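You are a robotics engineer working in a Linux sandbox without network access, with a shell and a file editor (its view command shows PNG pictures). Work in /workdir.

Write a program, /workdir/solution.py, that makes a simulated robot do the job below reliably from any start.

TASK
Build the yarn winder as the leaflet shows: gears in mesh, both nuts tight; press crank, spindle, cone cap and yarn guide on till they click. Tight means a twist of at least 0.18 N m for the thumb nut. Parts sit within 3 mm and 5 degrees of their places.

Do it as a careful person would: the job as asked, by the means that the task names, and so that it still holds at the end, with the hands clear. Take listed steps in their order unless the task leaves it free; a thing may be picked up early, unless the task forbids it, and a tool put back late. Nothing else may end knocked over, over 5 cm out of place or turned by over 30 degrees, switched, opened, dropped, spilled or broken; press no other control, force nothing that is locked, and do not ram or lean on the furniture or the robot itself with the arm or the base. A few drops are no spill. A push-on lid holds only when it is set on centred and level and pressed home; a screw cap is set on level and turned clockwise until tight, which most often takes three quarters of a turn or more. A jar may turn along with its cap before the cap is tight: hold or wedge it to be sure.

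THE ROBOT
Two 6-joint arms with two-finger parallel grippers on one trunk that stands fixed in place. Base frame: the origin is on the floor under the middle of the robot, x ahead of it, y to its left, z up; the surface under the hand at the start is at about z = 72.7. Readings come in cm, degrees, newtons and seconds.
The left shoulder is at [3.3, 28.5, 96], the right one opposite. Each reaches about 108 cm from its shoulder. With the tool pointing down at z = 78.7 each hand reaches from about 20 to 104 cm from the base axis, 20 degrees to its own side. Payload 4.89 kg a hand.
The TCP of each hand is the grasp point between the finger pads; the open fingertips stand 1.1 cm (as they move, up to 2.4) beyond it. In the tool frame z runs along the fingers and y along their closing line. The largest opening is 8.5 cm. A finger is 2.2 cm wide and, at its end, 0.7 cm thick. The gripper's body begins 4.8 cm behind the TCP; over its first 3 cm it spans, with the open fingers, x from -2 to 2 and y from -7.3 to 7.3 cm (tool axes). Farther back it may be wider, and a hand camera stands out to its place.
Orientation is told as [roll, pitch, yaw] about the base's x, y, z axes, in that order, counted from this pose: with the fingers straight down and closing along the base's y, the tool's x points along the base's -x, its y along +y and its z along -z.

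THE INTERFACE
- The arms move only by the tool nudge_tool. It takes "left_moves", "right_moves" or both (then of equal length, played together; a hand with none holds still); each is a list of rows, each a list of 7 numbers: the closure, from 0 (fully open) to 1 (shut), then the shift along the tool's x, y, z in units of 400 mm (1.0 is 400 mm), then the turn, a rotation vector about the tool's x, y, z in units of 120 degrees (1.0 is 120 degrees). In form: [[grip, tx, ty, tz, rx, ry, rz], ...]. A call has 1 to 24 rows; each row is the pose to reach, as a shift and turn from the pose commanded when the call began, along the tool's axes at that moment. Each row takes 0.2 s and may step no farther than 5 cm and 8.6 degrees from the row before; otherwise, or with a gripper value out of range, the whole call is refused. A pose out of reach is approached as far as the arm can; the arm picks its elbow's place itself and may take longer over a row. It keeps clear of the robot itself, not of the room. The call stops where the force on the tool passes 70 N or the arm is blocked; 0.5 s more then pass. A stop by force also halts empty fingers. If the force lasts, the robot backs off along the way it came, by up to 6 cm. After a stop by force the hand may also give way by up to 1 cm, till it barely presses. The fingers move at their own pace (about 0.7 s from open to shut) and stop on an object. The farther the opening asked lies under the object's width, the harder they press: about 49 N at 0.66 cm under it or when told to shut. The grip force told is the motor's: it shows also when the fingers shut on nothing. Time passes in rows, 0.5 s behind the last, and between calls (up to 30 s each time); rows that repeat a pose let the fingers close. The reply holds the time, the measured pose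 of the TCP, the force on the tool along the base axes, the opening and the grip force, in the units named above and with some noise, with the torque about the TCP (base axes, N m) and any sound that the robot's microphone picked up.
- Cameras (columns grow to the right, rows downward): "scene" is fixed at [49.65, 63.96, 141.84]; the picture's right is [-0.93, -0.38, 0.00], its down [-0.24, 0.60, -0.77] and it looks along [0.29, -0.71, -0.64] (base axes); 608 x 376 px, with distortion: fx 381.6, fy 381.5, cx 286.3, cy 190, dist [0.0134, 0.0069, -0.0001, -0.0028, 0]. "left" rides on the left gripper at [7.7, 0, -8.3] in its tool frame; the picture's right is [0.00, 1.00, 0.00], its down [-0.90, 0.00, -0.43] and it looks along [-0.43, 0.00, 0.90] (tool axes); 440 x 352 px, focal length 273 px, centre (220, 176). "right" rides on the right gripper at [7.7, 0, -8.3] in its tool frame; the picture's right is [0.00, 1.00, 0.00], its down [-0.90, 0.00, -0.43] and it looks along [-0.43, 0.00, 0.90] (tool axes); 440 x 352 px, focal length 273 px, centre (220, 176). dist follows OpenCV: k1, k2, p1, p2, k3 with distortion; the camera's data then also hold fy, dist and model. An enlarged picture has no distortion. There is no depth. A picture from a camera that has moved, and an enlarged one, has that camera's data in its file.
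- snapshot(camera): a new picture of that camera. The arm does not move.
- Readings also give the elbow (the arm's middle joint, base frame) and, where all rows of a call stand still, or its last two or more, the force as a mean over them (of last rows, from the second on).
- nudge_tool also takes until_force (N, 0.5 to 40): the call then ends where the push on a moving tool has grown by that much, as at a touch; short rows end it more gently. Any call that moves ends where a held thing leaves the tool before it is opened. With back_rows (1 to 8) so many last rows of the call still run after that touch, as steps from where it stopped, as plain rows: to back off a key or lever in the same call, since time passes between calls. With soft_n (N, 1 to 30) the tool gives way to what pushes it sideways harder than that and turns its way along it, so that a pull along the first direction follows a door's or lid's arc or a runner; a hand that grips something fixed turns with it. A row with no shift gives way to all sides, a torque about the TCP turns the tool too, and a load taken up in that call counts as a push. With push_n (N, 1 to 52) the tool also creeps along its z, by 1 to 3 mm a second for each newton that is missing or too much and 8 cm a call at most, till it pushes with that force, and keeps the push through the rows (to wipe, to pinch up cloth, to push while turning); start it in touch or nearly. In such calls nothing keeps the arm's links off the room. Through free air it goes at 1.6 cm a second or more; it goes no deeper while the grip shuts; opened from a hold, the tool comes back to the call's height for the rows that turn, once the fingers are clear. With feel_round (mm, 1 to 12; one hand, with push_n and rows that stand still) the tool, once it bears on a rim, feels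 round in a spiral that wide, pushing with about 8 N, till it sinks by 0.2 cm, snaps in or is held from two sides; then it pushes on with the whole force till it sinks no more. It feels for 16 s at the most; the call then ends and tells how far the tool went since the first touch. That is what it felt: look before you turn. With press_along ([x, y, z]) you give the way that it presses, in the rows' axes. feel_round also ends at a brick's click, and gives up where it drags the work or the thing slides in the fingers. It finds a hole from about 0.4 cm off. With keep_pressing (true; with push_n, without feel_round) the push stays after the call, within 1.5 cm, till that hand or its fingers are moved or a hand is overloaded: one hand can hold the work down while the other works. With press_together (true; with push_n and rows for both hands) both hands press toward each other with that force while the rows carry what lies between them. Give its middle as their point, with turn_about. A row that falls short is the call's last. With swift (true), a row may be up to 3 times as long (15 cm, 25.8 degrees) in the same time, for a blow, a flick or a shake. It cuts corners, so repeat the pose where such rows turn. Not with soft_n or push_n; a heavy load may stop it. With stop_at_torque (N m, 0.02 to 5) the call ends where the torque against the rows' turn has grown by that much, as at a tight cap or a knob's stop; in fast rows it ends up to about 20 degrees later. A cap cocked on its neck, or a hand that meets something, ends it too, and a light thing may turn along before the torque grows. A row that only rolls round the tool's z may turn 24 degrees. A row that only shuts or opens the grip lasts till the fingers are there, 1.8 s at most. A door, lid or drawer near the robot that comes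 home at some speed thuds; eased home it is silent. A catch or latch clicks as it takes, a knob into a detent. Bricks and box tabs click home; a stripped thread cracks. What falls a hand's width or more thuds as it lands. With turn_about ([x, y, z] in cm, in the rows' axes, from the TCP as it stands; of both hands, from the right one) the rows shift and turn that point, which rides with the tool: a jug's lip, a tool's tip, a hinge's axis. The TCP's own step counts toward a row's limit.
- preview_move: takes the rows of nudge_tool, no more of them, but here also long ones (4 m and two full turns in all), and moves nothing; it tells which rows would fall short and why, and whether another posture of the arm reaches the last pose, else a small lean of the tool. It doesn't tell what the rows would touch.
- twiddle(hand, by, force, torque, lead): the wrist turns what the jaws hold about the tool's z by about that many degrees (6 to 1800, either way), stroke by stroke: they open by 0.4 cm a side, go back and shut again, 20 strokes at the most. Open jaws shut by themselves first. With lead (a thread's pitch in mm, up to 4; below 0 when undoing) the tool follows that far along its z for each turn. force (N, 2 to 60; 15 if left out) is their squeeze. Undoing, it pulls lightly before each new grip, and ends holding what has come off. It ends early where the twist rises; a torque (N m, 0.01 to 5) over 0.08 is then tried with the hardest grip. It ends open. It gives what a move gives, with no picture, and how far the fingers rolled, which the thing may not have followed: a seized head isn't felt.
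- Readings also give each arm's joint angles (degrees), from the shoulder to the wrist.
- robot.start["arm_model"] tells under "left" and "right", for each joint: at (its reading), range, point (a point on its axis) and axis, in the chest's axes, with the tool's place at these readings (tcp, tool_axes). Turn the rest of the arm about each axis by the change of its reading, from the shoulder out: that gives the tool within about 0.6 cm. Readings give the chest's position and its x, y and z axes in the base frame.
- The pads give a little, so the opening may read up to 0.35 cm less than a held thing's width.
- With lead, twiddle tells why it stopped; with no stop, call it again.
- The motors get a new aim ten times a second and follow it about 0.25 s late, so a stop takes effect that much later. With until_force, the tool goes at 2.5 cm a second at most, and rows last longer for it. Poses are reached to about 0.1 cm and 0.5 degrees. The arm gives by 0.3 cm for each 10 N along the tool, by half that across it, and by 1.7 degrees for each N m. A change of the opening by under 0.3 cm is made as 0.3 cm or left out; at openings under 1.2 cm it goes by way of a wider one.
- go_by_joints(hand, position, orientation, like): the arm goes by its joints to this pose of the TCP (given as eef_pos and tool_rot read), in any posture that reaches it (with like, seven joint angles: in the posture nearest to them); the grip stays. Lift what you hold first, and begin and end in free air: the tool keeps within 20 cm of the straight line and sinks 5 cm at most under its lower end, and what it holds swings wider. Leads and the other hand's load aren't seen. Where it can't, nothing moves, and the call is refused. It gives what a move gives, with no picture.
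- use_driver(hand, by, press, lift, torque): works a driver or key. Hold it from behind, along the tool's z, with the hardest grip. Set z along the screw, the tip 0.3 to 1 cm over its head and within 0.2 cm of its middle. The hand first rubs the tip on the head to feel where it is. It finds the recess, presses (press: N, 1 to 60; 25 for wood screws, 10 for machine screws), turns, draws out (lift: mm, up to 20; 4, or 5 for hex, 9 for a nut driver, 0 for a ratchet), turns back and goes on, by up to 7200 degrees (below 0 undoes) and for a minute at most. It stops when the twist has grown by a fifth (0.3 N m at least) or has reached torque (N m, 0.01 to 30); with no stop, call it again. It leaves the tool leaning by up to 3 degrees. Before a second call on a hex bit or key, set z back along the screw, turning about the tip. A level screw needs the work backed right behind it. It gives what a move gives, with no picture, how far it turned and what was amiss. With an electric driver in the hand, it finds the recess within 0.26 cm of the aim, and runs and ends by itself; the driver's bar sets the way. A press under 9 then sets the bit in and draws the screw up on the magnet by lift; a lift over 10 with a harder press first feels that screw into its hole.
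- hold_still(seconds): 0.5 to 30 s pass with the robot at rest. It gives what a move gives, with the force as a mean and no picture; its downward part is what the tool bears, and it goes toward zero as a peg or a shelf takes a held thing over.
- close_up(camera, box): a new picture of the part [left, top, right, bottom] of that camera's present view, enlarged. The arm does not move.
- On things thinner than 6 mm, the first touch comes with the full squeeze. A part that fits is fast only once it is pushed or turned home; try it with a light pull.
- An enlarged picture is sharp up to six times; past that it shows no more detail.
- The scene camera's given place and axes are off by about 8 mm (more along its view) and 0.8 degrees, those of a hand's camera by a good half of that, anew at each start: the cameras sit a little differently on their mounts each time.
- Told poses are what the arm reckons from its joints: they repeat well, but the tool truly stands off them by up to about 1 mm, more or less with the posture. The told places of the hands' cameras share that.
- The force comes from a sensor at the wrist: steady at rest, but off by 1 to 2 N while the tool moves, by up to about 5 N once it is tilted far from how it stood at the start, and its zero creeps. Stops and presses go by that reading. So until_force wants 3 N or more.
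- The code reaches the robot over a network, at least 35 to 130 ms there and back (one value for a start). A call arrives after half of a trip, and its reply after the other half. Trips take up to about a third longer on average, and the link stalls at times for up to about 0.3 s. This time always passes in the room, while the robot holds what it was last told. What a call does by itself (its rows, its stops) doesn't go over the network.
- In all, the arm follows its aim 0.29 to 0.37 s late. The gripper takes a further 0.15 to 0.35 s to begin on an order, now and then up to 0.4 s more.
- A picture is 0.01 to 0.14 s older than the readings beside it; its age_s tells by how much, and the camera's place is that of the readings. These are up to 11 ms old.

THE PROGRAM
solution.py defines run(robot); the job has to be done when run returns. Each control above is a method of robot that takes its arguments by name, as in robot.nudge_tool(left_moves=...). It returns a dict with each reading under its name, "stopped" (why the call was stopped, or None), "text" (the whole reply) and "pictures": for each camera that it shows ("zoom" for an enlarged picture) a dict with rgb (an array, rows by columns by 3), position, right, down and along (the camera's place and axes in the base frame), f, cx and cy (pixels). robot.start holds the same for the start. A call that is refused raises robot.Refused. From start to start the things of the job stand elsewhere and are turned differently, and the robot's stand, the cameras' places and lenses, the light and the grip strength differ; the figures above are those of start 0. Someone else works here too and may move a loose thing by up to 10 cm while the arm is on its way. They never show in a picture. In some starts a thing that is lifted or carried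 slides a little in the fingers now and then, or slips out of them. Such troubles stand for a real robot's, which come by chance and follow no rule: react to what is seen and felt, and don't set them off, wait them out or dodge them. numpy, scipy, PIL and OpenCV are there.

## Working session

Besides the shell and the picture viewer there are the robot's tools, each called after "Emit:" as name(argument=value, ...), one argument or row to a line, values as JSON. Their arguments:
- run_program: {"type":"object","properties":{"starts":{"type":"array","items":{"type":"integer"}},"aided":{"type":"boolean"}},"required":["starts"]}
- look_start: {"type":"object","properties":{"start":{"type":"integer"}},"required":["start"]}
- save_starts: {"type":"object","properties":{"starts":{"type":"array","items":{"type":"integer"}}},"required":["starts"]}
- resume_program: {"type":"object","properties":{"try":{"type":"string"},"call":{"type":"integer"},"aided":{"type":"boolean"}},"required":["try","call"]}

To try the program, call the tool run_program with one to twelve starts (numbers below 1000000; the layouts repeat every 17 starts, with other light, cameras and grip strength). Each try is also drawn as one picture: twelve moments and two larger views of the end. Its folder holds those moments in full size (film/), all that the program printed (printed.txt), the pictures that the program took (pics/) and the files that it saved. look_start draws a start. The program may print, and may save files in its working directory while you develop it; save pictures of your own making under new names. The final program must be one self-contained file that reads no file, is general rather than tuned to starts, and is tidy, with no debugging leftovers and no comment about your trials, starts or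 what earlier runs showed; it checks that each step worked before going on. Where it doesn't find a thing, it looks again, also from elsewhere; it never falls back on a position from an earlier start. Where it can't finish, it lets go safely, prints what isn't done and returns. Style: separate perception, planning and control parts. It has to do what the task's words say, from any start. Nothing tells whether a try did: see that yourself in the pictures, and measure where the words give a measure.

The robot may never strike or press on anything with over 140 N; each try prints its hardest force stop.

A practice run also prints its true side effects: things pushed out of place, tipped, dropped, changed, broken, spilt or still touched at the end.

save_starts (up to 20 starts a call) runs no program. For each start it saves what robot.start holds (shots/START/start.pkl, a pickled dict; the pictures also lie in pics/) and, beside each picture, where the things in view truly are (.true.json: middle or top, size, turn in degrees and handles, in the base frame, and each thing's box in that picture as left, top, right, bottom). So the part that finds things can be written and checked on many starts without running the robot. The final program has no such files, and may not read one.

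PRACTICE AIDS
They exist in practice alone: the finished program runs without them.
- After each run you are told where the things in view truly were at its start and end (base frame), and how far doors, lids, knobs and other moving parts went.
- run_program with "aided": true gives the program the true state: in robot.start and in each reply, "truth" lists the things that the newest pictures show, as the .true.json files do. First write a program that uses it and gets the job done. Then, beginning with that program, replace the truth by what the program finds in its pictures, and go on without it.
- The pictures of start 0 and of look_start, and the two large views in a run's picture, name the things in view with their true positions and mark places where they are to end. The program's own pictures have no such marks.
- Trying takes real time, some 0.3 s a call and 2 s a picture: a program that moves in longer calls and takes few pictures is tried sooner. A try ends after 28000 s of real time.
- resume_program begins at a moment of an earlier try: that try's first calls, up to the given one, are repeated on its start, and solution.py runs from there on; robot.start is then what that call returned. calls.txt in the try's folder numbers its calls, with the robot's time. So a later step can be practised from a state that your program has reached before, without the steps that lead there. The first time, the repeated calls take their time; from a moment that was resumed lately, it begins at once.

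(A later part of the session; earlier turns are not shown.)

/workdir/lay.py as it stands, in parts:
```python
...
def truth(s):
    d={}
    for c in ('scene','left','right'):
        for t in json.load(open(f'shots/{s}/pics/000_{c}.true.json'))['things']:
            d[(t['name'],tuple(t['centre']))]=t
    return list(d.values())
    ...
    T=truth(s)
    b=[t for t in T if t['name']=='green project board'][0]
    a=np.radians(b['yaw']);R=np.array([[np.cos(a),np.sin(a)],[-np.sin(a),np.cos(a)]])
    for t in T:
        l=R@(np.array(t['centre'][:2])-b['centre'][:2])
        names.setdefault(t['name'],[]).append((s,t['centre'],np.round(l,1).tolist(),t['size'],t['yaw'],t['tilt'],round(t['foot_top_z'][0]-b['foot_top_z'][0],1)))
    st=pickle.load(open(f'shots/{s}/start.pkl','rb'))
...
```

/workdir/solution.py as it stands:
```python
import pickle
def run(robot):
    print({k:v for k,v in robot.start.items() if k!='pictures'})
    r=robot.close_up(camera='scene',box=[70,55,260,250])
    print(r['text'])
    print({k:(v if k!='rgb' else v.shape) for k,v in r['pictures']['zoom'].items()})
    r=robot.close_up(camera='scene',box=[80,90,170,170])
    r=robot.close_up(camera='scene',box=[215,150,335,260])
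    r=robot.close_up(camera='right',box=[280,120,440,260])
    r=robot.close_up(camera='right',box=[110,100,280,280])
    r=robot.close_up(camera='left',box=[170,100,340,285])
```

View /tmp/sc0.png

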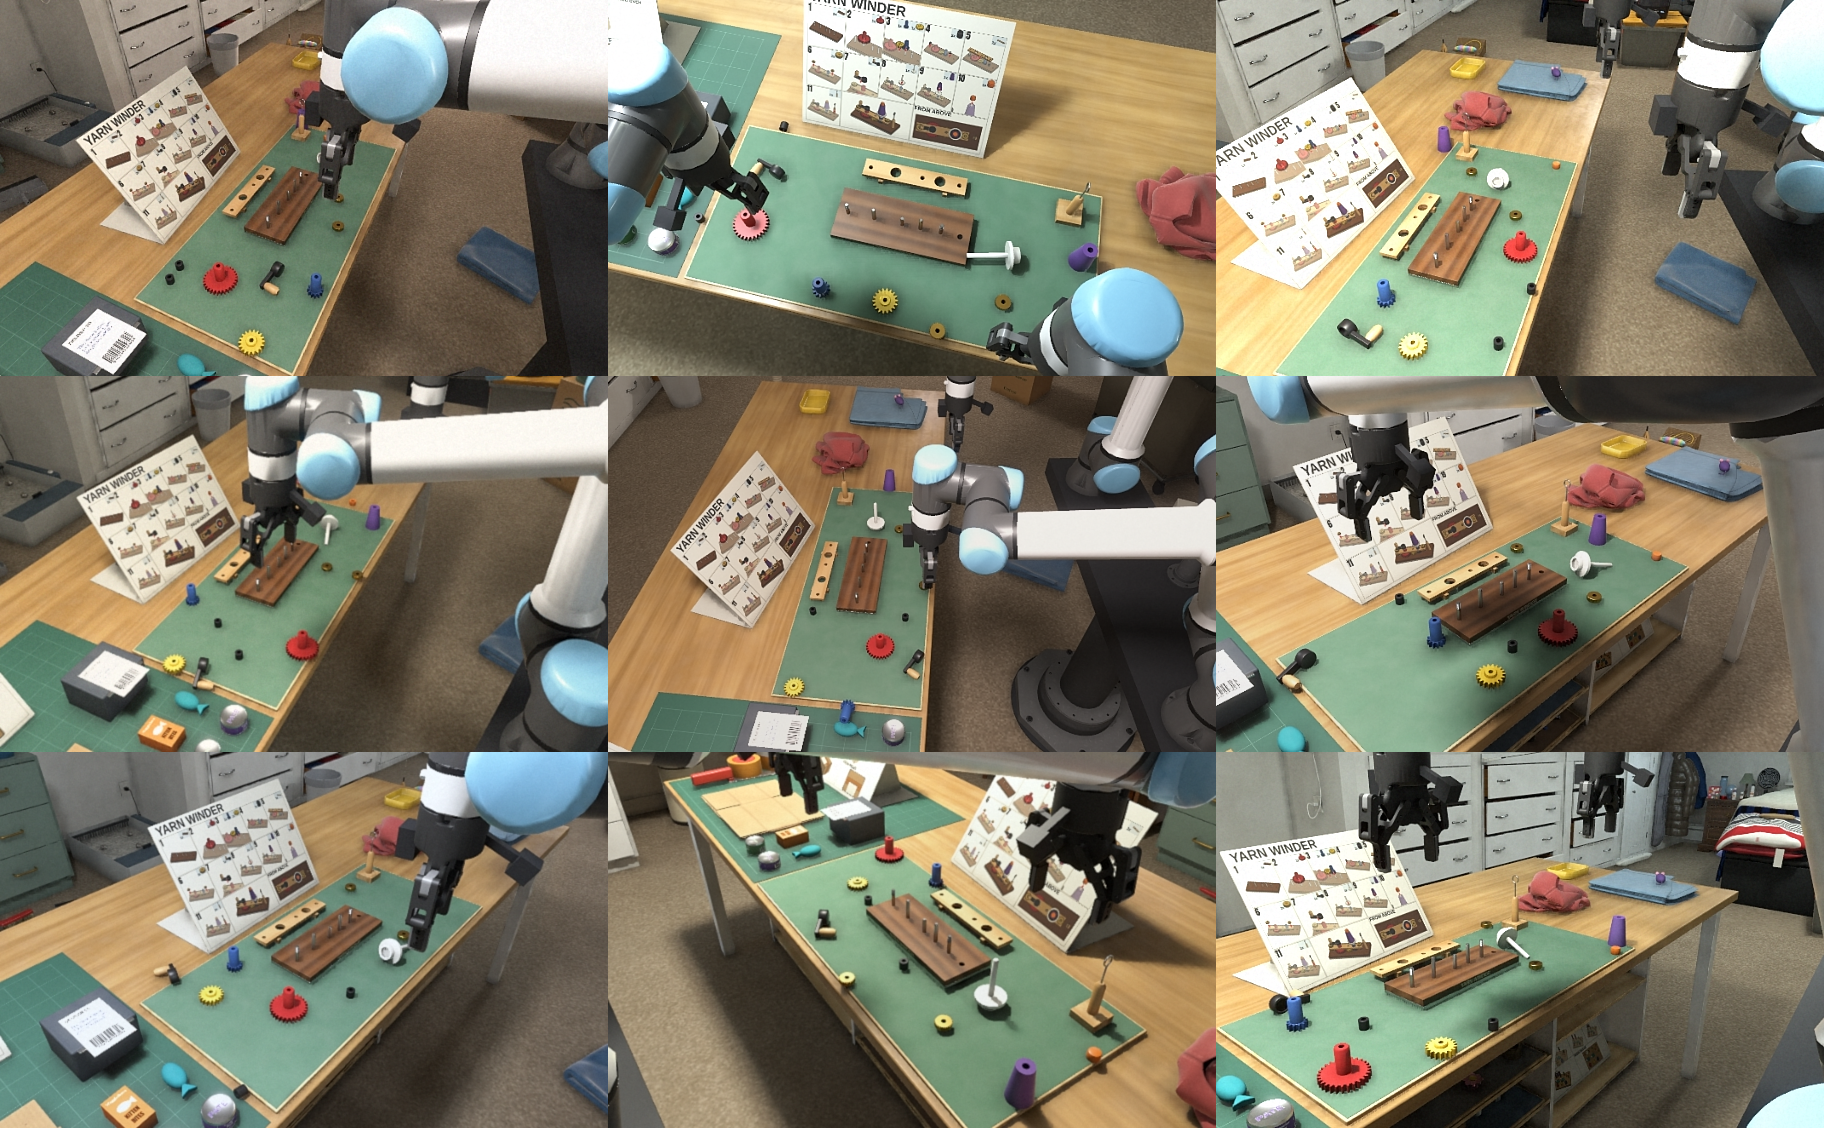

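View /tmp/sc1.png

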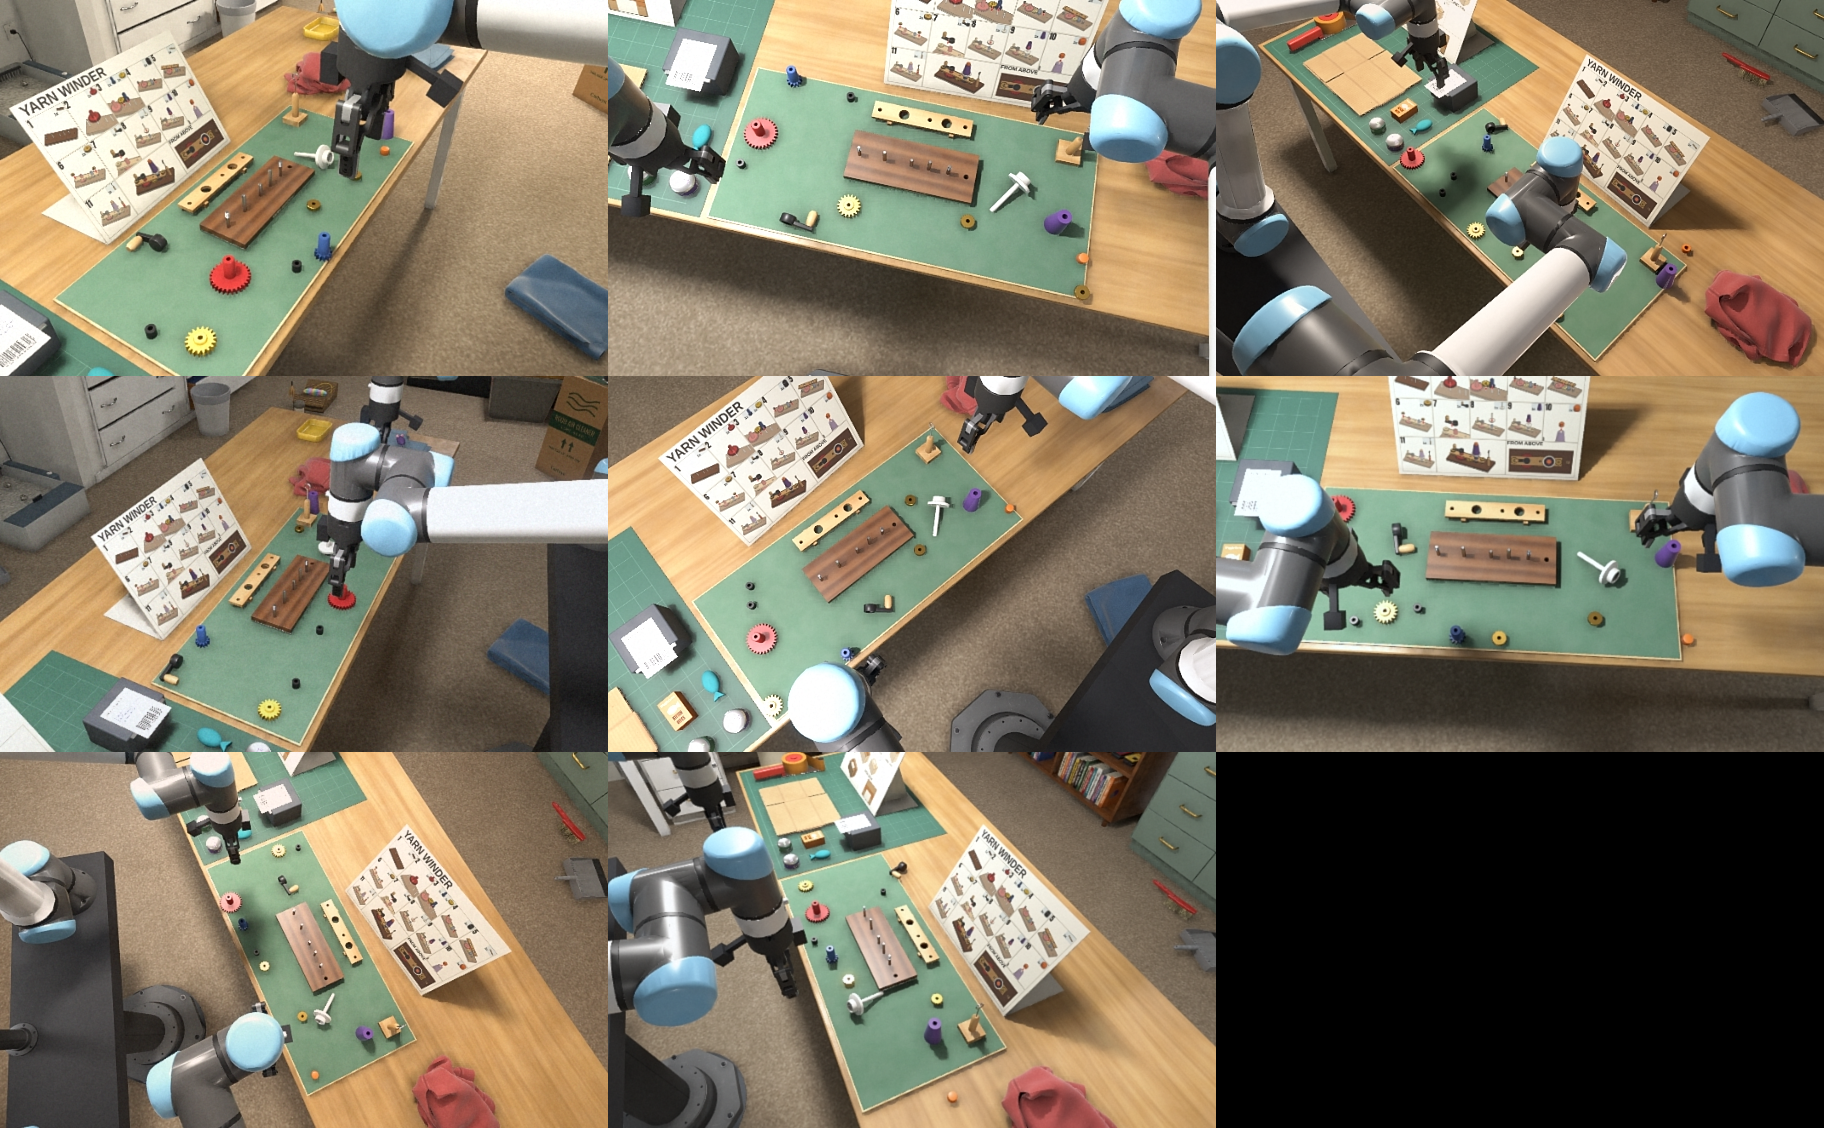

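```bash
cd /workdir && sed -i "s/=='green project board'\]\[0\]/=='bridge plate'][0]/; s/l=R@(np.array(t\['centre'\]\[:2\])-b\['centre'\]\[:2\])/l=R@(np.array(t['centre'][:2])-b['centre'][:2])+[0,11.5]/; s/-b\['foot_top_z'\]\[0\],1/-b['foot_top_z'][0]+1.2,1/" lay.py && python3 lay.py
```

```text
0 [58.23, 17.98, 107.24] [64.74, -31.83, 106.81] [-0.01, 0.01, 95.99] [ 49.65  63.96 141.84] 273.4 273.4 (352, 440, 3)
1 [61.81, 33.26, 106.47] [54.02, -14.98, 105.64] [-0.01, -0.0, 96.0] [ 39.39  -1.31 173.42] 273.4 273.4 (352, 440, 3)
2 [47.2, -3.83, 110.0] [51.44, -51.11, 108.2] [-0.0, 0.0, 96.0] [ 67.41  43.69 143.71] 273.4 273.4 (352, 440, 3)
3 [56.72, 52.75, 108.85] [55.94, -3.4, 104.13] [0.0, -0.01, 96.01] [  9.8  111.2  161.16] 273.4 273.4 (352, 440, 3)
4 [65.48, 15.91, 103.23] [54.34, -33.63, 102.29] [-0.01, 0.0, 95.98] [ 74.42  84.5  182.52] 273.4 273.4 (352, 440, 3)
5 [70.44, 28.47, 102.3] [64.52, -31.51, 108.64] [0.01, 0.0, 96.01] [ 12.06  67.38 137.81] 273.4 273.4 (352, 440, 3)
6 [52.2, 20.48, 106.28] [60.52, -36.78, 101.56] [-0.0, 0.02, 96.01] [ 43.27  69.77 139.13] 273.4 273.4 (352, 440, 3)Traceback (most recent call last):
  File "/workdir/lay.py", line 17, in <module>
    names.setdefault(t['name'],[]).append((s,t['centre'],np.round(l,1).tolist(),t['size'],t['yaw'],t['tilt'],round(t['foot_top_z'][0]-b['foot_top_z'][0]+1.2,1)))
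                                                                                ~^^^^^^^^
KeyError: 'size'
```

Emit:
look_start(
  start=7,
)

```text
time_s: 0.0
left_eef_pos: [54.84, 11.59, 102.5]
left_tool_rot: [0.0, 0.0, 0.0]
left_wrist_force: [0.0, 0.0, 0.0]
left_moment: [0.0, 0.0, 0.0]
left_opening: 8.53
left_grasp_force: 0.0
left_joint angles: [18.4, 11.3, 0.0, 95.0, 106.3, 90.0, 18.4]
left_elbow: [13.7, 38.69, 137.69]
right_eef_pos: [66.15, -36.57, 102.94]
right_tool_rot: [0.0, 0.0, 0.0]
right_wrist_force: [0.0, 0.0, 0.0]
right_moment: [0.0, 0.0, 0.0]
right_opening: 8.53
right_grasp_force: 0.1
right_joint angles: [-7.6, 14.9, 0.0, 89.7, 104.7, 90.0, -7.6]
right_elbow: [17.0, -42.79, 137.1]
chest position: [-0.0, 0.0, 96.01]
chest axes: [[1.0, -0.0001, 0.0], [0.0001, 1.0, 0.0], [0.0, 0.0, 1.0]]
pictures: runs/003_start7/pics/000_scene.png, runs/003_start7/pics/000_right.png, runs/003_start7/pics/000_left.png
```

```bash
cd /workdir && sed -i "s/^    for t in T:/    for t in [t for t in T if 'size' in t]:/" lay.py && python3 lay.py
```

```text
0 [58.23, 17.98, 107.24] [64.74, -31.83, 106.81] [-0.01, 0.01, 95.99] [ 49.65  63.96 141.84] 273.4 273.4 (352, 440, 3)
1 [61.81, 33.26, 106.47] [54.02, -14.98, 105.64] [-0.01, -0.0, 96.0] [ 39.39  -1.31 173.42] 273.4 273.4 (352, 440, 3)
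2 [47.2, -3.83, 110.0] [51.44, -51.11, 108.2] [-0.0, 0.0, 96.0] [ 67.41  43.69 143.71] 273.4 273.4 (352, 440, 3)
3 [56.72, 52.75, 108.85] [55.94, -3.4, 104.13] [0.0, -0.01, 96.01] [  9.8  111.2  161.16] 273.4 273.4 (352, 440, 3)
4 [65.48, 15.91, 103.23] [54.34, -33.63, 102.29] [-0.01, 0.0, 95.98] [ 74.42  84.5  182.52] 273.4 273.4 (352, 440, 3)
5 [70.44, 28.47, 102.3] [64.52, -31.51, 108.64] [0.01, 0.0, 96.01] [ 12.06  67.38 137.81] 273.4 273.4 (352, 440, 3)
6 [52.2, 20.48, 106.28] [60.52, -36.78, 101.56] [-0.0, 0.02, 96.01] [ 43.27  69.77 139.13] 273.4 273.4 (352, 440, 3)
7 [54.84, 11.59, 102.5] [66.15, -36.57, 102.94] [-0.0, 0.0, 96.01] [ 15.93 -68.39 138.7 ] 273.4 273.4 (352, 440, 3)
8 [64.48, 12.77, 102.74] [56.46, -30.29, 102.4] [-0.01, 0.02, 96.0] [  9.25  63.08 118.04] 273.4 273.4 (352, 440, 3)
9 [59.66, 16.06, 108.68] [60.33, -26.9, 108.98] [0.01, -0.01, 96.01] [ 45.98  64.49 142.17] 273.4 273.4 (352, 440, 3)
10 [52.67, 19.04, 106.5] [69.96, -38.84, 104.94] [-0.01, 0.01, 96.0] [ 31.08 -14.71 178.29] 273.4 273.4 (352, 440, 3)
11 [64.74, 36.3, 100.7] [51.5, -22.31, 102.19] [0.02, -0.01, 96.0] [  8.63 -56.76 196.54] 273.4 273.4 (352, 440, 3)
12 [61.58, 26.21, 102.86] [65.66, -21.47, 104.55] [-0.0, 0.02, 96.02] [ 44.58 102.59 168.65] 273.4 273.4 (352, 440, 3)
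13 [53.73, 16.03, 105.41] [67.65, -35.58, 108.22] [0.0, -0.01, 96.01] [ 48.98  11.02 178.07] 273.4 273.4 (352, 440, 3)
14 [63.13, 17.69, 99.3] [68.23, -32.72, 105.89] [0.02, -0.0, 96.03] [ 34.8   -5.55 177.69] 273.4 273.4 (352, 440, 3)
15 [59.07, 37.83, 98.77] [59.36, -12.62, 103.9] [0.01, 0.0, 95.99] [ 63.67 -12.55 178.04] 273.4 273.4 (352, 440, 3)
16 [52.78, 18.86, 102.23] [57.56, -27.66, 101.87] [-0.01, 0.01, 96.0] [ 61.38 -73.52 161.74] 273.4 273.4 (352, 440, 3)
large gear [7.4, 7.4, 5.3] 17
    0 [80.8, 21.3, 76.3] [-28.4, 2.8]  -136.0 0 -0.0
    1 [68.3, 41.0, 77.2] [-30.7, -6.1]  7.0 0 -0.0
    2 [67.5, -26.8, 77.2] [0.3, -14.3]  85.0 0 -0.0
    3 [57.5, 42.5, 77.4] [-22.6, -17.6]  179.0 0 -0.0
    4 [76.1, 17.6, 76.1] [-23.8, -8.0]  10.0 0 -0.0
    5 [56.7, 4.2, 76.9] [0.5, -14.3]  -118.0 0 -0.0
    6 [76.0, 14.6, 76.4] [-21.9, -6.6]  155.0 0 -0.0
    7 [86.5, 29.5, 75.7] [-33.4, 13.1]  -156.0 0 -0.0
    8 [65.3, 26.7, 75.8] [-34.6, -12.1]  61.0 0 -0.0
    9 [81.1, 16.7, 76.7] [-20.7, -6.7]  -27.0 0 -0.0
    10 [73.2, 19.3, 76.8] [-34.1, 0.7]  -160.0 0 -0.0
    11 [54.4, 36.5, 75.7] [-38.0, -13.8]  -179.0 0 -0.0
    12 [67.0, 1.9, 76.1] [3.2, -12.2]  70.0 0 0.0
    13 [80.8, 23.9, 77.3] [-31.6, -2.1]  -111.0 0 -0.0
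    14 [91.5, 31.1, 76.0] [-35.3, 10.3]  125.0 0 -0.0
    15 [53.7, 32.2, 76.5] [-24.4, -17.0]  -5.0 0 0.0
    16 [70.0, 11.2, 76.3] [-19.9, -12.4]  168.0 0 -0.0
idler gear [5.0, 4.9, 1.7] 17
    0 [68.3, 32.0, 74.5] [-38.2, -10.4]  164.0 0 -0.0
    1 [62.0, 9.4, 75.4] [0.1, -15.7]  50.0 0 -0.0
    2 [85.3, -1.5, 75.4] [-28.6, -3.2]  79.0 0 -0.0
    3 [76.8, 63.1, 75.6] [-39.5, 5.0]  -163.0 0 -0.0
    4 [97.2, 29.0, 74.3] [-37.7, 11.5]  -4.0 0 -0.0
    5 [57.6, 21.2, 75.1] [-16.5, -14.0]  -34.0 0 -0.0
    6 [90.9, 19.8, 74.6] [-29.6, 7.2]  -176.0 0 -0.0
    7 [72.3, 22.4, 73.9] [-25.6, -0.8]  -180.0 0 -0.0
    8 [59.1, 13.3, 74.0] [-20.9, -17.6]  32.0 0 -0.0
    9 [78.1, 30.1, 74.9] [-33.8, -10.6]  156.0 0 -0.0
    10 [59.3, -2.5, 75.0] [-11.2, -11.3]  -69.0 0 -0.0
    11 [52.5, 4.4, 73.9] [-6.0, -16.8]  -167.0 0 -0.0
    12 [72.0, 40.4, 74.3] [-35.6, -10.6]  33.0 0 0.0
    13 [67.6, 32.8, 75.5] [-38.3, -16.5]  -64.0 0 -0.0
    14 [67.1, 18.8, 74.2] [-21.3, -13.1]  94.0 0 -0.0
    15 [72.8, 48.1, 74.7] [-35.2, 5.3]  -148.0 0 0.0
    16 [69.7, 24.3, 74.5] [-33.0, -12.4]  -18.0 0 -0.0
small gear [3.4, 3.4, 5.3] 17
    0 [60.8, 16.5, 76.3] [-22.2, -16.8]  48.0 0 -0.0
    1 [60.2, 22.0, 77.2] [-12.7, -16.1]  -134.0 0 -0.0
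    2 [92.8, -11.3, 77.2] [-20.9, 6.5]  -148.0 0 -0.0
    3 [88.9, 45.5, 77.4] [-20.1, 13.8]  -132.0 0 -0.0
    4 [84.0, 36.2, 75.4] [-43.2, -2.5]  -14.0 65 -1.1
    5 [71.4, 21.4, 76.9] [-17.2, -0.2]  179.0 0 -0.0
    6 [92.5, 9.8, 76.4] [-20.0, 10.5]  -166.0 0 -0.0
    7 [87.4, 12.2, 75.7] [-16.2, 14.9]  -42.0 0 -0.0
    8 [83.6, 22.3, 75.8] [-31.2, 6.4]  158.0 0 -0.0
    9 [68.5, 3.8, 76.7] [-6.9, -18.4]  1.0 0 -0.0
    10 [87.2, 14.4, 76.8] [-30.4, 15.1]  131.0 0 -0.0
    11 [74.4, 25.1, 75.7] [-25.9, 5.8]  102.0 0 -0.0
    12 [94.4, 27.7, 76.1] [-24.9, 12.8]  -21.0 0 0.0
    13 [62.7, 12.7, 77.3] [-17.7, -18.2]  -112.0 0 -0.0
    14 [61.7, 3.7, 76.0] [-5.9, -17.5]  -8.0 0 -0.0
    15 [56.5, 23.3, 76.5] [-15.1, -16.5]  -171.0 0 0.0
    16 [69.1, -7.0, 76.3] [-1.7, -13.6]  135.0 0 -0.0
spacer sleeve [1.8, 1.7, 1.8] 34
    0 [90.9, 25.4, 74.5] [-33.2, 12.6]  -48.0 0 -0.0
    0 [91.1, 21.5, 74.5] [-29.3, 13.1]  34.0 0 -0.0
    1 [92.5, 44.8, 74.5] [-32.0, 18.4]  99.0 90 -1.1
    1 [66.0, 51.9, 74.7] [-41.8, -7.2]  167.0 0 -0.7
    2 [64.9, -15.7, 75.5] [-9.9, -19.5]  31.0 0 -0.0
    2 [70.5, -2.8, 75.5] [-23.8, -17.2]  177.0 0 -0.0
    3 [67.2, 52.8, 75.7] [-31.1, -6.3]  47.0 0 -0.0
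    3 [78.0, 48.1, 75.7] [-24.6, 3.5]  -29.0 0 -0.0
    4 [94.8, 6.1, 74.4] [-14.7, 11.9]  -118.0 0 -0.0
    4 [69.3, 8.7, 74.4] [-14.1, -13.7]  121.0 0 -0.0
    5 [59.9, 13.3, 75.2] [-8.7, -11.4]  -94.0 0 -0.0
    5 [86.3, 18.3, 75.2] [-14.6, 14.8]  136.0 0 -0.0
    6 [73.0, 34.7, 73.8] [-41.2, -13.0]  170.0 80 -1.2
    6 [67.3, 4.9, 74.6] [-10.8, -13.5]  134.0 0 -0.0
    7 [63.3, -7.4, 73.9] [4.6, -8.2]  -105.0 0 -0.0
    7 [70.1, 14.8, 73.9] [-17.9, -2.6]  156.0 0 -0.0
    8 [56.9, 3.0, 74.0] [-10.5, -19.3]  83.0 0 -0.0
    8 [74.4, 15.9, 74.0] [-24.3, -2.5]  -163.0 0 -0.0
    9 [71.4, 9.3, 74.9] [-12.6, -15.8]  56.0 0 -0.0
    9 [86.2, 32.3, 74.9] [-36.6, -2.7]  72.0 0 -0.0
    10 [65.5, 21.9, 75.1] [-36.0, -7.2]  -103.0 0 -0.0
    10 [84.6, 1.0, 75.1] [-16.9, 13.6]  -168.0 0 -0.0
    11 [53.4, 20.4, 73.9] [-22.0, -15.4]  136.0 0 -0.0
    11 [59.6, 23.0, 73.9] [-24.3, -9.1]  -39.0 0 -0.0
    12 [69.0, 32.2, 74.3] [-27.2, -12.9]  112.0 0 0.0
    12 [69.0, 14.8, 74.3] [-9.8, -11.3]  153.0 0 0.0
    13 [88.6, 19.9, 75.5] [-28.8, 6.2]  84.0 0 -0.0
    13 [92.4, 16.8, 75.5] [-26.4, 10.5]  173.0 0 -0.0
    14 [67.8, 12.2, 74.2] [-14.8, -12.0]  131.0 0 -0.0
    14 [65.2, 25.0, 74.2] [-27.4, -15.5]  -53.0 0 -0.0
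    15 [79.8, 48.0, 74.8] [-33.4, 12.1]  96.0 0 0.0
    15 [59.3, 13.6, 74.8] [-5.0, -16.1]  -2.0 0 0.0
    16 [92.0, 11.8, 74.6] [-20.1, 9.7]  -94.0 0 -0.0
    16 [66.2, 0.8, 74.6] [-9.6, -16.3]  78.0 0 -0.0
bridge plate [22.2, 4.0, 0.8] 17
    0 [87.5, -7.6, 75.2] [0.0, 11.5]  -94.0 0 1.2
    1 [89.0, 12.3, 76.1] [0.0, 11.5]  -84.0 0 1.2
    2 [92.6, -32.8, 76.2] [0.0, 11.5]  -104.0 0 1.2
    3 [90.1, 25.3, 76.4] [0.0, 11.5]  -80.0 0 1.2
    4 [92.6, -8.4, 75.1] [0.0, 11.5]  -97.0 0 1.2
    5 [82.5, 3.8, 75.9] [0.0, 11.5]  -92.0 0 1.2
    6 [90.0, -10.1, 75.3] [0.0, 11.5]  -100.0 0 1.2
    7 [83.2, -3.8, 74.6] [0.0, 11.5]  -93.0 0 1.2
    8 [87.1, -9.1, 74.7] [0.0, 11.5]  -93.0 0 1.2
    9 [97.8, -5.2, 75.6] [0.0, 11.5]  -94.0 0 1.2
    10 [81.0, -15.6, 75.8] [0.0, 11.5]  -95.0 0 1.2
    11 [81.0, -0.6, 74.6] [0.0, 11.5]  -88.0 0 1.2
    12 [90.9, 3.0, 75.0] [0.0, 11.5]  -95.0 0 1.2
    13 [89.3, -9.4, 76.2] [0.0, 11.5]  -99.0 0 1.2
    14 [90.2, -4.2, 74.9] [0.0, 11.5]  -94.0 0 1.2
    15 [87.3, 15.4, 75.5] [0.0, 11.5]  -76.0 0 1.2
    16 [94.2, -8.3, 75.3] [0.0, 11.5]  -89.0 0 1.2
yarn cone [4.4, 4.4, 6.8] 17
    0 [86.1, -45.7, 77.0] [38.1, 12.8]  -21.0 0 -0.0
    1 [82.5, -24.6, 77.9] [36.0, 1.2]  105.0 0 -0.0
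    2 [91.5, -69.9, 77.1] [36.3, 19.4]  -47.0 0 -0.9
    3 [70.3, -12.0, 78.2] [33.3, -14.5]  130.0 0 -0.0
    4 [73.0, -48.3, 76.5] [42.0, -3.1]  -26.0 16 -1.1
    5 [71.6, -30.5, 77.7] [34.7, 1.8]  19.0 0 -0.0
    6 [66.5, -48.8, 76.7] [42.2, -4.9]  -8.0 15 -0.9
    7 [59.6, -40.5, 76.4] [37.9, -10.1]  151.0 0 -0.0
    8 [58.2, -46.7, 76.5] [39.1, -15.4]  -136.0 0 -0.0
    9 [71.1, -42.2, 77.4] [38.8, -12.6]  -170.0 0 -0.0
    10 [61.3, -46.2, 77.6] [32.2, -5.5]  -79.0 0 -0.0
    11 [79.3, -39.2, 76.4] [38.5, 8.5]  -178.0 0 -0.0
    12 [87.5, -36.1, 76.8] [39.2, 11.5]  -42.0 0 0.0
    13 [65.2, -37.9, 78.0] [31.9, -7.8]  133.0 0 -0.0
    14 [78.7, -41.5, 76.7] [38.0, 2.6]  -74.0 0 -0.0
    15 [86.8, -17.0, 77.3] [31.3, 3.2]  -156.0 0 0.0
    16 [85.0, -38.6, 77.1] [30.1, 1.8]  9.0 0 -0.0
thumb nut [2.9, 2.9, 1.4] 34
    0 [64.3, -13.8, 74.3] [7.8, -11.2]  -32.0 0 -0.0
    0 [61.4, -3.4, 74.3] [-2.4, -14.8]  51.0 0 -0.0
    1 [69.2, -12.1, 75.2] [22.2, -10.7]  -11.0 0 -0.0
    1 [59.8, -1.8, 75.2] [11.0, -19.0]  -89.0 0 -0.0
    2 [69.0, -38.0, 75.3] [10.8, -10.1]  -124.0 0 -0.0
    2 [81.7, -55.6, 75.3] [24.8, 6.4]  89.0 0 -0.0
    3 [69.5, 14.3, 75.5] [7.3, -10.7]  31.0 0 -0.0
    3 [61.1, 12.4, 75.5] [7.7, -19.3]  -108.0 0 -0.0
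    4 [70.1, -25.8, 74.2] [20.0, -8.7]  -160.0 0 -0.0
    4 [63.5, -2.5, 74.2] [-2.3, -18.1]  129.0 0 -0.0
    5 [57.9, -9.3, 75.0] [14.0, -12.6]  -107.0 0 -0.0
    5 [82.8, -13.3, 75.0] [17.1, 12.4]  71.0 0 -0.0
    6 [64.9, -19.4, 74.4] [13.5, -11.6]  -80.0 0 -0.0
    6 [85.0, -33.3, 74.4] [23.7, 10.6]  169.0 0 -0.0
    7 [59.6, -23.4, 73.7] [20.8, -11.0]  25.0 0 -0.0
    7 [52.5, -4.6, 73.7] [2.4, -19.1]  122.0 0 -0.0
    8 [65.4, -22.4, 73.8] [14.4, -9.5]  76.0 0 -0.0
    8 [90.5, -37.1, 73.8] [27.8, 16.4]  -55.0 0 -0.0
    9 [71.6, -21.4, 74.7] [18.0, -13.5]  64.0 0 -0.0
    9 [75.7, -7.7, 74.7] [4.0, -10.4]  -109.0 0 -0.0
    10 [59.2, -27.7, 74.9] [14.0, -9.2]  -109.0 0 -0.0
    10 [47.6, -51.9, 74.9] [39.1, -18.6]  -28.0 0 -0.0
    11 [56.4, -8.2, 73.7] [6.7, -13.4]  -63.0 0 -0.0
    11 [52.1, -27.1, 73.7] [25.5, -18.3]  30.0 0 -0.0
    12 [70.6, -12.7, 74.1] [17.4, -7.4]  70.0 0 0.0
    12 [87.8, -24.0, 74.1] [27.2, 10.8]  -179.0 0 0.0
    13 [66.9, -18.7, 75.3] [12.7, -9.2]  141.0 0 -0.0
    13 [77.9, -27.6, 75.3] [19.8, 3.1]  -159.0 0 -0.0
    14 [65.0, -24.8, 74.0] [22.3, -12.2]  -61.0 0 -0.0
    14 [61.1, -4.8, 74.0] [2.6, -17.5]  -34.0 0 -0.0
    15 [69.7, -8.6, 74.6] [19.0, -11.4]  -76.0 0 0.0
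    15 [61.0, 8.8, 74.6] [0.0, -15.6]  -179.0 0 0.0
    16 [71.1, -15.8, 74.4] [7.1, -11.7]  48.0 0 -0.0
    16 [90.2, -30.3, 74.4] [21.9, 7.1]  -39.0 0 -0.0
crank [7.1, 3.2, 4.2] 17
    0 [69.4, 17.1, 74.9] [-23.4, -8.3]  -103.0 90 -0.8
    1 [79.8, 42.8, 75.9] [-31.3, 5.5]  -102.0 90 -0.7
    2 [95.2, -3.9, 75.9] [-28.7, 7.0]  -25.0 90 -0.8
    3 [69.1, 61.2, 75.7] [-39.0, -2.9]  -63.0 95 -1.8
    4 [66.6, 23.7, 74.8] [-28.7, -18.2]  -128.0 90 -0.8
    5 [81.7, 42.3, 75.5] [-38.4, 9.4]  -82.0 88 -1.3
    6 [102.8, 19.9, 74.6] [-31.8, 18.9]  145.0 93 -1.8
    7 [58.2, 12.0, 74.3] [-14.5, -14.3]  48.0 90 -0.8
    8 [91.9, 19.1, 74.4] [-28.4, 14.8]  89.0 90 -0.8
    9 [99.3, 17.6, 75.3] [-22.8, 11.4]  -180.0 90 -0.8
    10 [55.4, 7.3, 75.5] [-20.6, -16.0]  80.0 90 -0.8
    11 [82.1, 30.2, 74.3] [-30.7, 13.7]  154.0 90 -0.8
    12 [95.6, 38.0, 74.7] [-35.3, 13.1]  -95.0 90 -0.8
    13 [65.4, -1.2, 75.9] [-4.4, -13.4]  43.0 90 -0.8
    14 [84.0, 16.0, 74.6] [-19.7, 3.9]  8.0 90 -0.8
    15 [73.8, 35.1, 75.2] [-22.4, 3.2]  112.0 90 -0.8
    16 [101.3, 19.0, 74.5] [-27.2, 19.1]  22.0 89 -1.0
cone spindle [5.6, 5.6, 10.2] 17
    0 [70.2, -29.8, 75.5] [23.4, -4.2]  -137.0 106 -2.2
    1 [77.0, -7.8, 77.3] [18.7, -2.5]  111.0 91 -0.1
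    2 [74.1, -53.1, 76.5] [24.2, -1.5]  -91.0 106 -2.3
    3 [78.2, 0.8, 76.6] [22.1, -4.5]  118.0 106 -2.3
    4 [77.6, -27.8, 78.6] [21.1, -1.0]  -97.0 0 -0.0
    5 [64.5, -18.3, 76.2] [22.7, -5.7]  -113.0 106 -2.3
    6 [63.8, -12.6, 75.6] [7.0, -13.9]  -156.0 106 -2.9
    7 [69.5, -24.1, 78.1] [21.0, -1.1]  -93.0 0 -0.0
    8 [74.1, -27.1, 75.0] [18.7, -0.5]  164.0 106 -2.2
    9 [83.0, -22.8, 75.9] [18.6, -2.0]  -8.0 106 -2.2
    10 [66.1, -35.6, 76.1] [21.2, -1.6]  141.0 106 -2.3
    11 [62.0, -18.8, 74.9] [17.5, -8.1]  158.0 106 -2.2
    12 [76.5, -16.7, 78.5] [20.9, -1.1]  -95.0 0 0.0
    13 [69.3, -28.4, 76.5] [21.9, -5.3]  125.0 106 -2.2
    14 [76.7, -26.0, 75.2] [22.7, -0.4]  46.0 106 -2.2
    15 [77.4, -7.5, 75.8] [19.8, -3.6]  49.0 106 -2.3
    16 [73.3, -23.9, 75.6] [15.2, -9.7]  13.0 106 -2.3
cone cap [2.2, 2.2, 1.6] 17
    0 [75.9, -42.0, 74.4] [35.1, 2.3]  144.0 0 -0.0
    1 [66.4, -20.4, 75.3] [30.2, -14.4]  84.0 0 -0.0
    2 [58.6, -60.9, 75.4] [35.5, -14.7]  57.0 0 -0.0
    3 [82.6, -20.7, 74.7] [44.0, -3.9]  53.0 180 -0.9
    4 [59.1, -44.1, 74.3] [39.5, -17.4]  -63.0 0 -0.0
    5 [57.0, -32.9, 75.1] [37.6, -12.7]  -124.0 0 -0.0
    6 [66.8, -39.4, 74.5] [32.9, -6.3]  87.0 0 -0.0
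    7 [74.2, -42.4, 73.8] [39.0, 4.5]  146.0 0 -0.0
    8 [55.7, -41.0, 73.9] [33.5, -18.2]  86.0 0 -0.0
    9 [68.6, -34.1, 74.8] [30.9, -15.6]  35.0 0 -0.0
    10 [54.6, -52.0, 75.0] [38.6, -11.6]  -60.0 0 -0.0
    11 [91.2, -37.1, 72.9] [36.8, 20.4]  -75.0 180 -0.9
    12 [59.9, -28.3, 74.2] [33.9, -16.7]  -38.0 0 0.0
    13 [56.7, -43.3, 75.4] [38.6, -15.4]  96.0 0 -0.0
    14 [60.5, -43.8, 73.2] [41.6, -15.4]  79.0 0 -0.9
    15 [70.0, -25.7, 74.7] [35.7, -15.2]  -126.0 0 0.0
    16 [82.6, -53.2, 73.6] [44.7, -0.9]  -94.0 0 -0.9
yarn guide [1.8, 2.3, 13.5] 17
    0 [84.6, -40.5, 80.8] [33.0, 10.9]  -94.0 0 0.4
    1 [92.0, -20.5, 81.7] [32.9, 11.1]  -84.0 0 0.4
    2 [84.1, -64.7, 81.7] [33.0, 11.0]  -104.0 0 0.4
    3 [95.7, -7.2, 81.9] [33.0, 11.4]  -80.0 0 0.4
    4 [88.1, -41.1, 80.6] [33.0, 11.0]  -97.0 0 0.4
    5 [80.9, -29.2, 81.4] [33.0, 11.1]  -92.0 0 0.4
    6 [83.7, -42.5, 80.9] [33.0, 10.9]  -100.0 0 0.4
    7 [80.9, -36.8, 80.2] [33.1, 10.9]  -93.0 0 0.4
    8 [85.0, -42.0, 80.3] [33.0, 11.1]  -93.0 0 0.4
    9 [94.8, -38.1, 81.2] [33.0, 10.8]  -94.0 0 0.4
    10 [77.8, -48.5, 81.4] [33.1, 11.2]  -95.0 0 0.4
    11 [81.5, -33.6, 80.2] [33.0, 10.8]  -88.0 0 0.4
    12 [87.4, -29.8, 80.6] [33.0, 10.9]  -95.0 0 0.4
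    13 [83.8, -41.9, 81.8] [33.0, 11.2]  -99.0 0 0.4
    14 [87.6, -37.1, 80.5] [33.0, 11.2]  -94.0 0 0.4
    15 [95.0, -16.7, 81.1] [33.0, 11.2]  -76.0 0 0.4
    16 [94.1, -41.3, 80.9] [33.0, 10.8]  -89.0 0 0.4
pate can [5.3, 5.2, 3.0] 13
    0 [65.5, 40.6, 74.4] [-46.5, -13.8]  -94.0 0 -0.7
    1 [59.0, 55.9, 75.3] [-46.5, -13.8]  -84.0 0 -0.7
    3 [56.7, 66.4, 75.6] [-46.3, -14.3]  -80.0 0 -0.7
    4 [73.0, 40.8, 74.3] [-46.4, -13.9]  -97.0 0 -0.7
    6 [73.2, 40.1, 74.5] [-46.5, -13.8]  -100.0 0 -0.7
    8 [64.0, 38.6, 73.9] [-46.4, -14.1]  -93.0 0 -0.7
    10 [59.7, 32.9, 75.0] [-46.5, -13.9]  -95.0 0 -0.7
    11 [54.2, 45.2, 73.8] [-46.7, -13.7]  -88.0 0 -0.7
    12 [69.9, 51.7, 74.2] [-46.7, -13.7]  -95.0 0 -0.7
    13 [71.5, 40.5, 75.4] [-46.5, -13.9]  -99.0 0 -0.7
    14 [67.9, 43.8, 74.1] [-46.3, -14.1]  -94.0 0 -0.7
    15 [51.3, 54.3, 74.7] [-46.5, -14.0]  -76.0 0 -0.7
    16 [68.3, 37.9, 74.5] [-46.6, -13.6]  -89.0 0 -0.7
winder base [27.6, 11.0, 6.6] 12
    0 [76.0, -6.8, 76.9] [0.0, -0.0]  -94.0 0 -0.0
    1 [77.6, 11.1, 77.8] [0.0, 0.0]  -84.0 0 -0.0
    4 [81.2, -7.0, 76.8] [-0.0, 0.0]  -97.0 0 -0.0
    5 [71.0, 4.2, 77.6] [0.0, -0.0]  -92.0 0 -0.0
    6 [78.7, -8.1, 77.0] [-0.0, 0.0]  -100.0 0 -0.0
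    7 [71.7, -3.2, 76.3] [0.0, -0.0]  -93.0 0 -0.0
    8 [75.6, -8.5, 76.4] [0.0, -0.0]  -93.0 0 -0.0
    10 [69.6, -14.7, 77.5] [0.1, 0.1]  -95.0 0 -0.0
    12 [79.4, 4.1, 76.7] [-0.1, -0.1]  -95.0 0 0.0
    13 [78.0, -7.6, 77.9] [-0.0, 0.1]  -99.0 0 -0.0
    14 [78.7, -3.5, 76.6] [0.1, -0.0]  -94.0 0 -0.0
    16 [82.7, -8.5, 77.0] [-0.0, -0.0]  -89.0 0 -0.0
green project board [80.0, 37.0, 2.5] 9
toy fish [7.4, 3.4, 2.2] 5
catnip tin [4.8, 4.7, 3.6] 1
address label [7.6, 11.4, 0.0] 3
yarn winder leaflet [42.0, 19.3, 26.5] 1
```

View /workdir/runs/003_start7/pics/000_right.png

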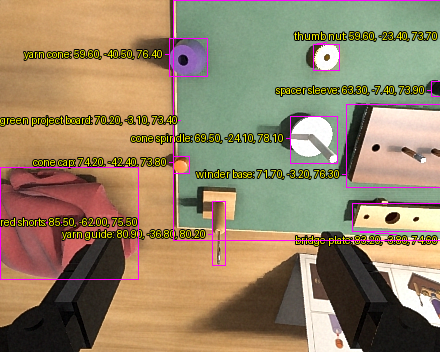

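```bash
cd /workdir && python3 -c "
from lay import *
for s in (10,3,11,7):
  T=truth(s)
  b=[t for t in T if t['name']=='bridge plate'][0]
  a=np.radians(b['yaw']);R=np.array([[np.cos(a),np.sin(a)],[-np.sin(a),np.cos(a)]])
  for t in T[13:]: print(t, R@(np.array(t.get('centre',[0,0])[:2])-b['centre'][:2])+[0,11.5], b['foot_top_z'][0]-1.2)
"
mkdir -p dev; cat > dev/lib0.py <<'E'
import numpy as np, pickle, time
from scipy.spatial.transform import Rotation as Rot
R0=np.diag([-1.,1,-1])
def rot(axis,deg):
    a=np.array(axis,float);return Rot.from_rotvec(a/np.linalg.norm(a)*np.radians(deg)).as_matrix()
def rpy(r): return Rot.from_euler('xyz',r,degrees=True).as_matrix()@R0
class Arm:
    def __init__(s,robot,side):
        s.robot,s.side=robot,side; s.take(robot.start); s.p,s.R=s.pm.copy(),s.Rm.copy(); s.g=0
    def take(s,r):
        s.r=r;s.pm=np.array(r[s.side+'_eef_pos']);s.Rm=rpy(r[s.side+'_tool_rot'])
    def go(s,p=None,R=None,g=None,step=4,astep=8,hold=0,**kw):
        p=s.p if p is None else np.array(p,float);R=s.R if R is None else R
        if g is not None:s.g=g
        rv=Rot.from_matrix(s.R.T@R).as_rotvec()
        n=max(1,int(np.ceil(max(np.linalg.norm(p-s.p)/step,np.degrees(np.linalg.norm(rv))/astep))))
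        P=[(s.p+(p-s.p)*i/n,s.R@Rot.from_rotvec(rv*i/n).as_matrix()) for i in range(1,n+1)]
        P+=P[-1:]*hold
        for k in range(0,len(P),24):
            rows=[[s.g,*(s.R.T@(q-s.p)/40),*(np.degrees(Rot.from_matrix(s.R.T@Q).as_rotvec())/120)] for q,Q in P[k:k+24]]
            r=s.robot.nudge_tool(**{s.side+'_moves':[[float(x) for x in w] for w in rows]},**kw)
            s.take(r);s.p,s.R=P[k:k+24][-1]
            if r['stopped']:
                print('STOP',r['text']);s.p,s.R=s.pm.copy(),s.Rm.copy();break
        return r
E
cat dev/lib0.py > solution.py; cat >> solution.py <<'E'
def run(robot):
    L=Arm(robot,'left');Rr=Arm(robot,'right')
    Rr.go([55,-45,107])
    t=time.time()
    r=L.go([84,-7.5,104],rpy([0,-32,-4]))
    print(r['text'],time.time()-t,r.keys(),r['pictures'].keys())
    robot.snapshot(camera='left')
    for y in (0,110,220):
        for x in (0,140,280):
            robot.close_up(camera='left',box=[x,y,x+160,y+128])
    print(time.time()-t)
E
```

```text
{'name': 'pate can', 'centre': [59.7, 32.9, 75.0], 'size': [5.3, 5.2, 3.0], 'yaw': -95.0, 'tilt': 0, 'foot_top_z': [73.5, 76.5]} [-46.45902554 -13.94600059] 74.2
{'name': 'winder base', 'centre': [69.6, -14.7, 77.5], 'size': [27.6, 11.0, 6.6], 'yaw': -95.0, 'tilt': 0, 'foot_top_z': [74.2, 80.8], 'box': [289, 48, 440, 147]} [0.09700024 0.06494027] 74.2
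{'name': 'yarn winder leaflet', 'centre': [98.5, -27.2, 86.6], 'size': [42.0, 19.3, 26.5], 'yaw': -93.0, 'tilt': 0, 'foot_top_z': [73.3, 99.8], 'box': [149, 211, 440, 352]} [10.030633   29.94441383] 74.2
{'name': 'pate can', 'centre': [56.7, 66.4, 75.6], 'size': [5.3, 5.2, 3.0], 'yaw': -80.0, 'tilt': 0, 'foot_top_z': [74.1, 77.1]} [-46.27544778 -14.25563885] 74.8
{'name': 'toy fish', 'centre': [66.7, 68.3, 75.2], 'size': [7.4, 3.4, 2.2], 'yaw': 5.0, 'tilt': 0, 'foot_top_z': [74.1, 76.3]} [-46.41010074  -4.07762978] 74.8
{'name': 'catnip tin', 'centre': [55.1, 75.3, 75.9], 'size': [4.8, 4.7, 3.6], 'yaw': -80.0, 'tilt': 0, 'foot_top_z': [74.1, 77.7]} [-55.31807387 -14.28586247] 74.8
{'name': 'address label', 'centre': [78.6, 50.4, 79.8], 'size': [7.6, 11.4, 0.0], 'yaw': -88.0, 'tilt': 0, 'foot_top_z': [79.8, 79.9]} [-51.05269097  10.88133635] 73.0
{'name': 'toy fish', 'centre': [64.4, 45.5, 73.4], 'size': [7.4, 3.4, 2.2], 'yaw': -3.0, 'tilt': 0, 'foot_top_z': [72.3, 74.5]} [-46.65124877  -3.48102093] 73.0
{'name': 'pate can', 'centre': [54.2, 45.2, 73.8], 'size': [5.3, 5.2, 3.0], 'yaw': -88.0, 'tilt': 0, 'foot_top_z': [72.3, 75.3]} [-46.70740639 -13.68527722] 73.0
{'name': 'winder base', 'centre': [71.7, -3.2, 76.3], 'size': [27.6, 11.0, 6.6], 'yaw': -93.0, 'tilt': 0, 'foot_top_z': [73.0, 79.6], 'box': [346, 104, 440, 187]} [ 0.00268578 -0.01564122] 73.0
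{'name': 'green project board', 'centre': [70.2, -3.1, 73.4], 'size': [80.0, 37.0, 2.5], 'yaw': -93.0, 'tilt': 0, 'foot_top_z': [72.1, 74.6], 'box': [173, 0, 440, 240]} [-0.01867324 -1.51881912] 73.0
{'name': 'red shorts', 'centre': [85.5, -62.0, 75.5], 'corners': [[80.9, -76.6, 72.3], [92.9, -74.7, 72.4], [91.5, -51.8, 72.2], [76.6, -54.1, 75.5]], 'top_z': 83.6, 'own_corners': [[81.0, -60.7, 72.3], [81.2, -73.7, 72.2], [91.6, -74.1, 72.7], [95.0, -59.5, 72.3]], 'lies_open': 0.18, 'neck': [87.1, -69.6, 72.3], 'box': [0, 167, 138, 279]} [57.99986622 16.84280058] 73.0
```

Emit:
run_program(
  starts=[0],
)

```text
start 0: the program ran to its end; ended at 6 s after 12 calls; force stops 0; side effects: none; picture: runs/004_start0/film.png
truly, at the start (base frame, cm): large gear middle [80.8, 21.3, 76.3], turned -136.0 degrees; idler gear middle [68.3, 32.0, 74.5], turned 164.0 degrees; small gear middle [60.8, 16.5, 76.3], turned 48.0 degrees; spacer sleeve middle [90.9, 25.4, 74.5], turned -48.0 degrees; spacer sleeve middle [91.1, 21.5, 74.5], turned 34.0 degrees; bridge plate middle [87.5, -7.6, 75.2], turned -94.0 degrees; yarn cone middle [86.1, -45.7, 77.0], turned -21.0 degrees; thumb nut middle [64.3, -13.8, 74.3], turned -32.0 degrees; thumb nut middle [61.4, -3.4, 74.3], turned 51.0 degrees; crank middle [69.4, 17.1, 74.9], turned -103.0 degrees; cone spindle middle [70.2, -29.8, 75.5], turned -137.0 degrees; cone cap middle [75.9, -42.0, 74.4], turned 144.0 degrees; yarn guide middle [84.6, -40.5, 80.8], turned -94.0 degrees; pate can middle [65.5, 40.6, 74.4], turned -94.0 degrees; winder base middle [76.0, -6.8, 76.9], turned -94.0 degrees; green project board middle [74.5, -6.7, 74.0], turned -94.0 degrees
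truly, at the end (base frame, cm): large gear middle [80.8, 21.3, 76.3], turned -136.0 degrees; idler gear middle [68.3, 32.0, 74.5], turned 164.0 degrees; small gear middle [60.8, 16.5, 76.3], turned 48.0 degrees; spacer sleeve middle [90.9, 25.4, 74.5], turned -48.0 degrees; spacer sleeve middle [91.1, 21.5, 74.5], turned 34.0 degrees; bridge plate middle [87.5, -7.6, 75.2], turned -94.0 degrees; yarn cone middle [86.1, -45.7, 77.0], turned -21.0 degrees; thumb nut middle [64.3, -13.8, 74.3], turned -32.0 degrees; thumb nut middle [61.4, -3.4, 74.3], turned 51.0 degrees; crank middle [69.4, 17.1, 74.9], turned -103.0 degrees; cone spindle middle [70.2, -29.8, 75.5], turned -137.0 degrees; cone cap middle [75.9, -42.0, 74.4], turned 144.0 degrees; yarn guide middle [84.6, -40.5, 80.8], turned -94.0 degrees; winder base middle [76.0, -6.8, 76.9], turned -94.0 degrees; green project board middle [74.5, -6.7, 74.0], turned -94.0 degrees; yarn winder leaflet middle [109.0, -4.4, 86.0], turned -89.0 degrees
time_s: 4.5
left_eef_pos: [83.95, -7.53, 104.06]
left_tool_rot: [0.2, -31.9, -4.0]
left_wrist_force: [0.2, 0.2, 0.8]
left_moment: [0.03, 0.1, -0.05]
left_opening: 8.53
left_grasp_force: 0.1
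left_joint angles: [27.3, 50.0, 0.0, 45.3, 125.0, 102.3, 20.1]
left_elbow: [34.59, 26.41, 123.32]
right_eef_pos: [54.98, -45.0, 106.98]
right_tool_rot: [0.0, -0.1, 0.0]
right_wrist_force: [0.2, 0.8, -0.1]
right_moment: [-0.11, 0.03, 0.0]
right_opening: 8.53
right_grasp_force: 0.0
right_joint angles: [-19.3, -1.8, 0.0, 102.5, 100.8, 90.0, -19.4]
right_elbow: [4.99, -40.89, 138.51]
left joints allow a turn about the tool's z of: [190.0, -150.0]
chest position: [-0.01, 0.01, 95.99]
chest axes: [[1.0, -0.0001, 0.0], [0.0001, 1.0, -0.0001], [0.0, 0.0001, 1.0]] 1.8065643310546875 dict_keys(['stopped', 'text', 'time_s', 'left_eef_pos', 'left_tool_rot', 'left_wrist_force', 'left_moment', 'left_opening', 'left_grasp_force', 'left_joint angles', 'left_elbow', 'right_eef_pos', 'right_tool_rot', 'right_wrist_force', 'right_moment', 'right_opening', 'right_grasp_force', 'right_joint angles', 'right_elbow', "left joints allow a turn about the tool's z of", 'chest position', 'chest axes', 'pictures']) dict_keys([])
5.46756649017334
```

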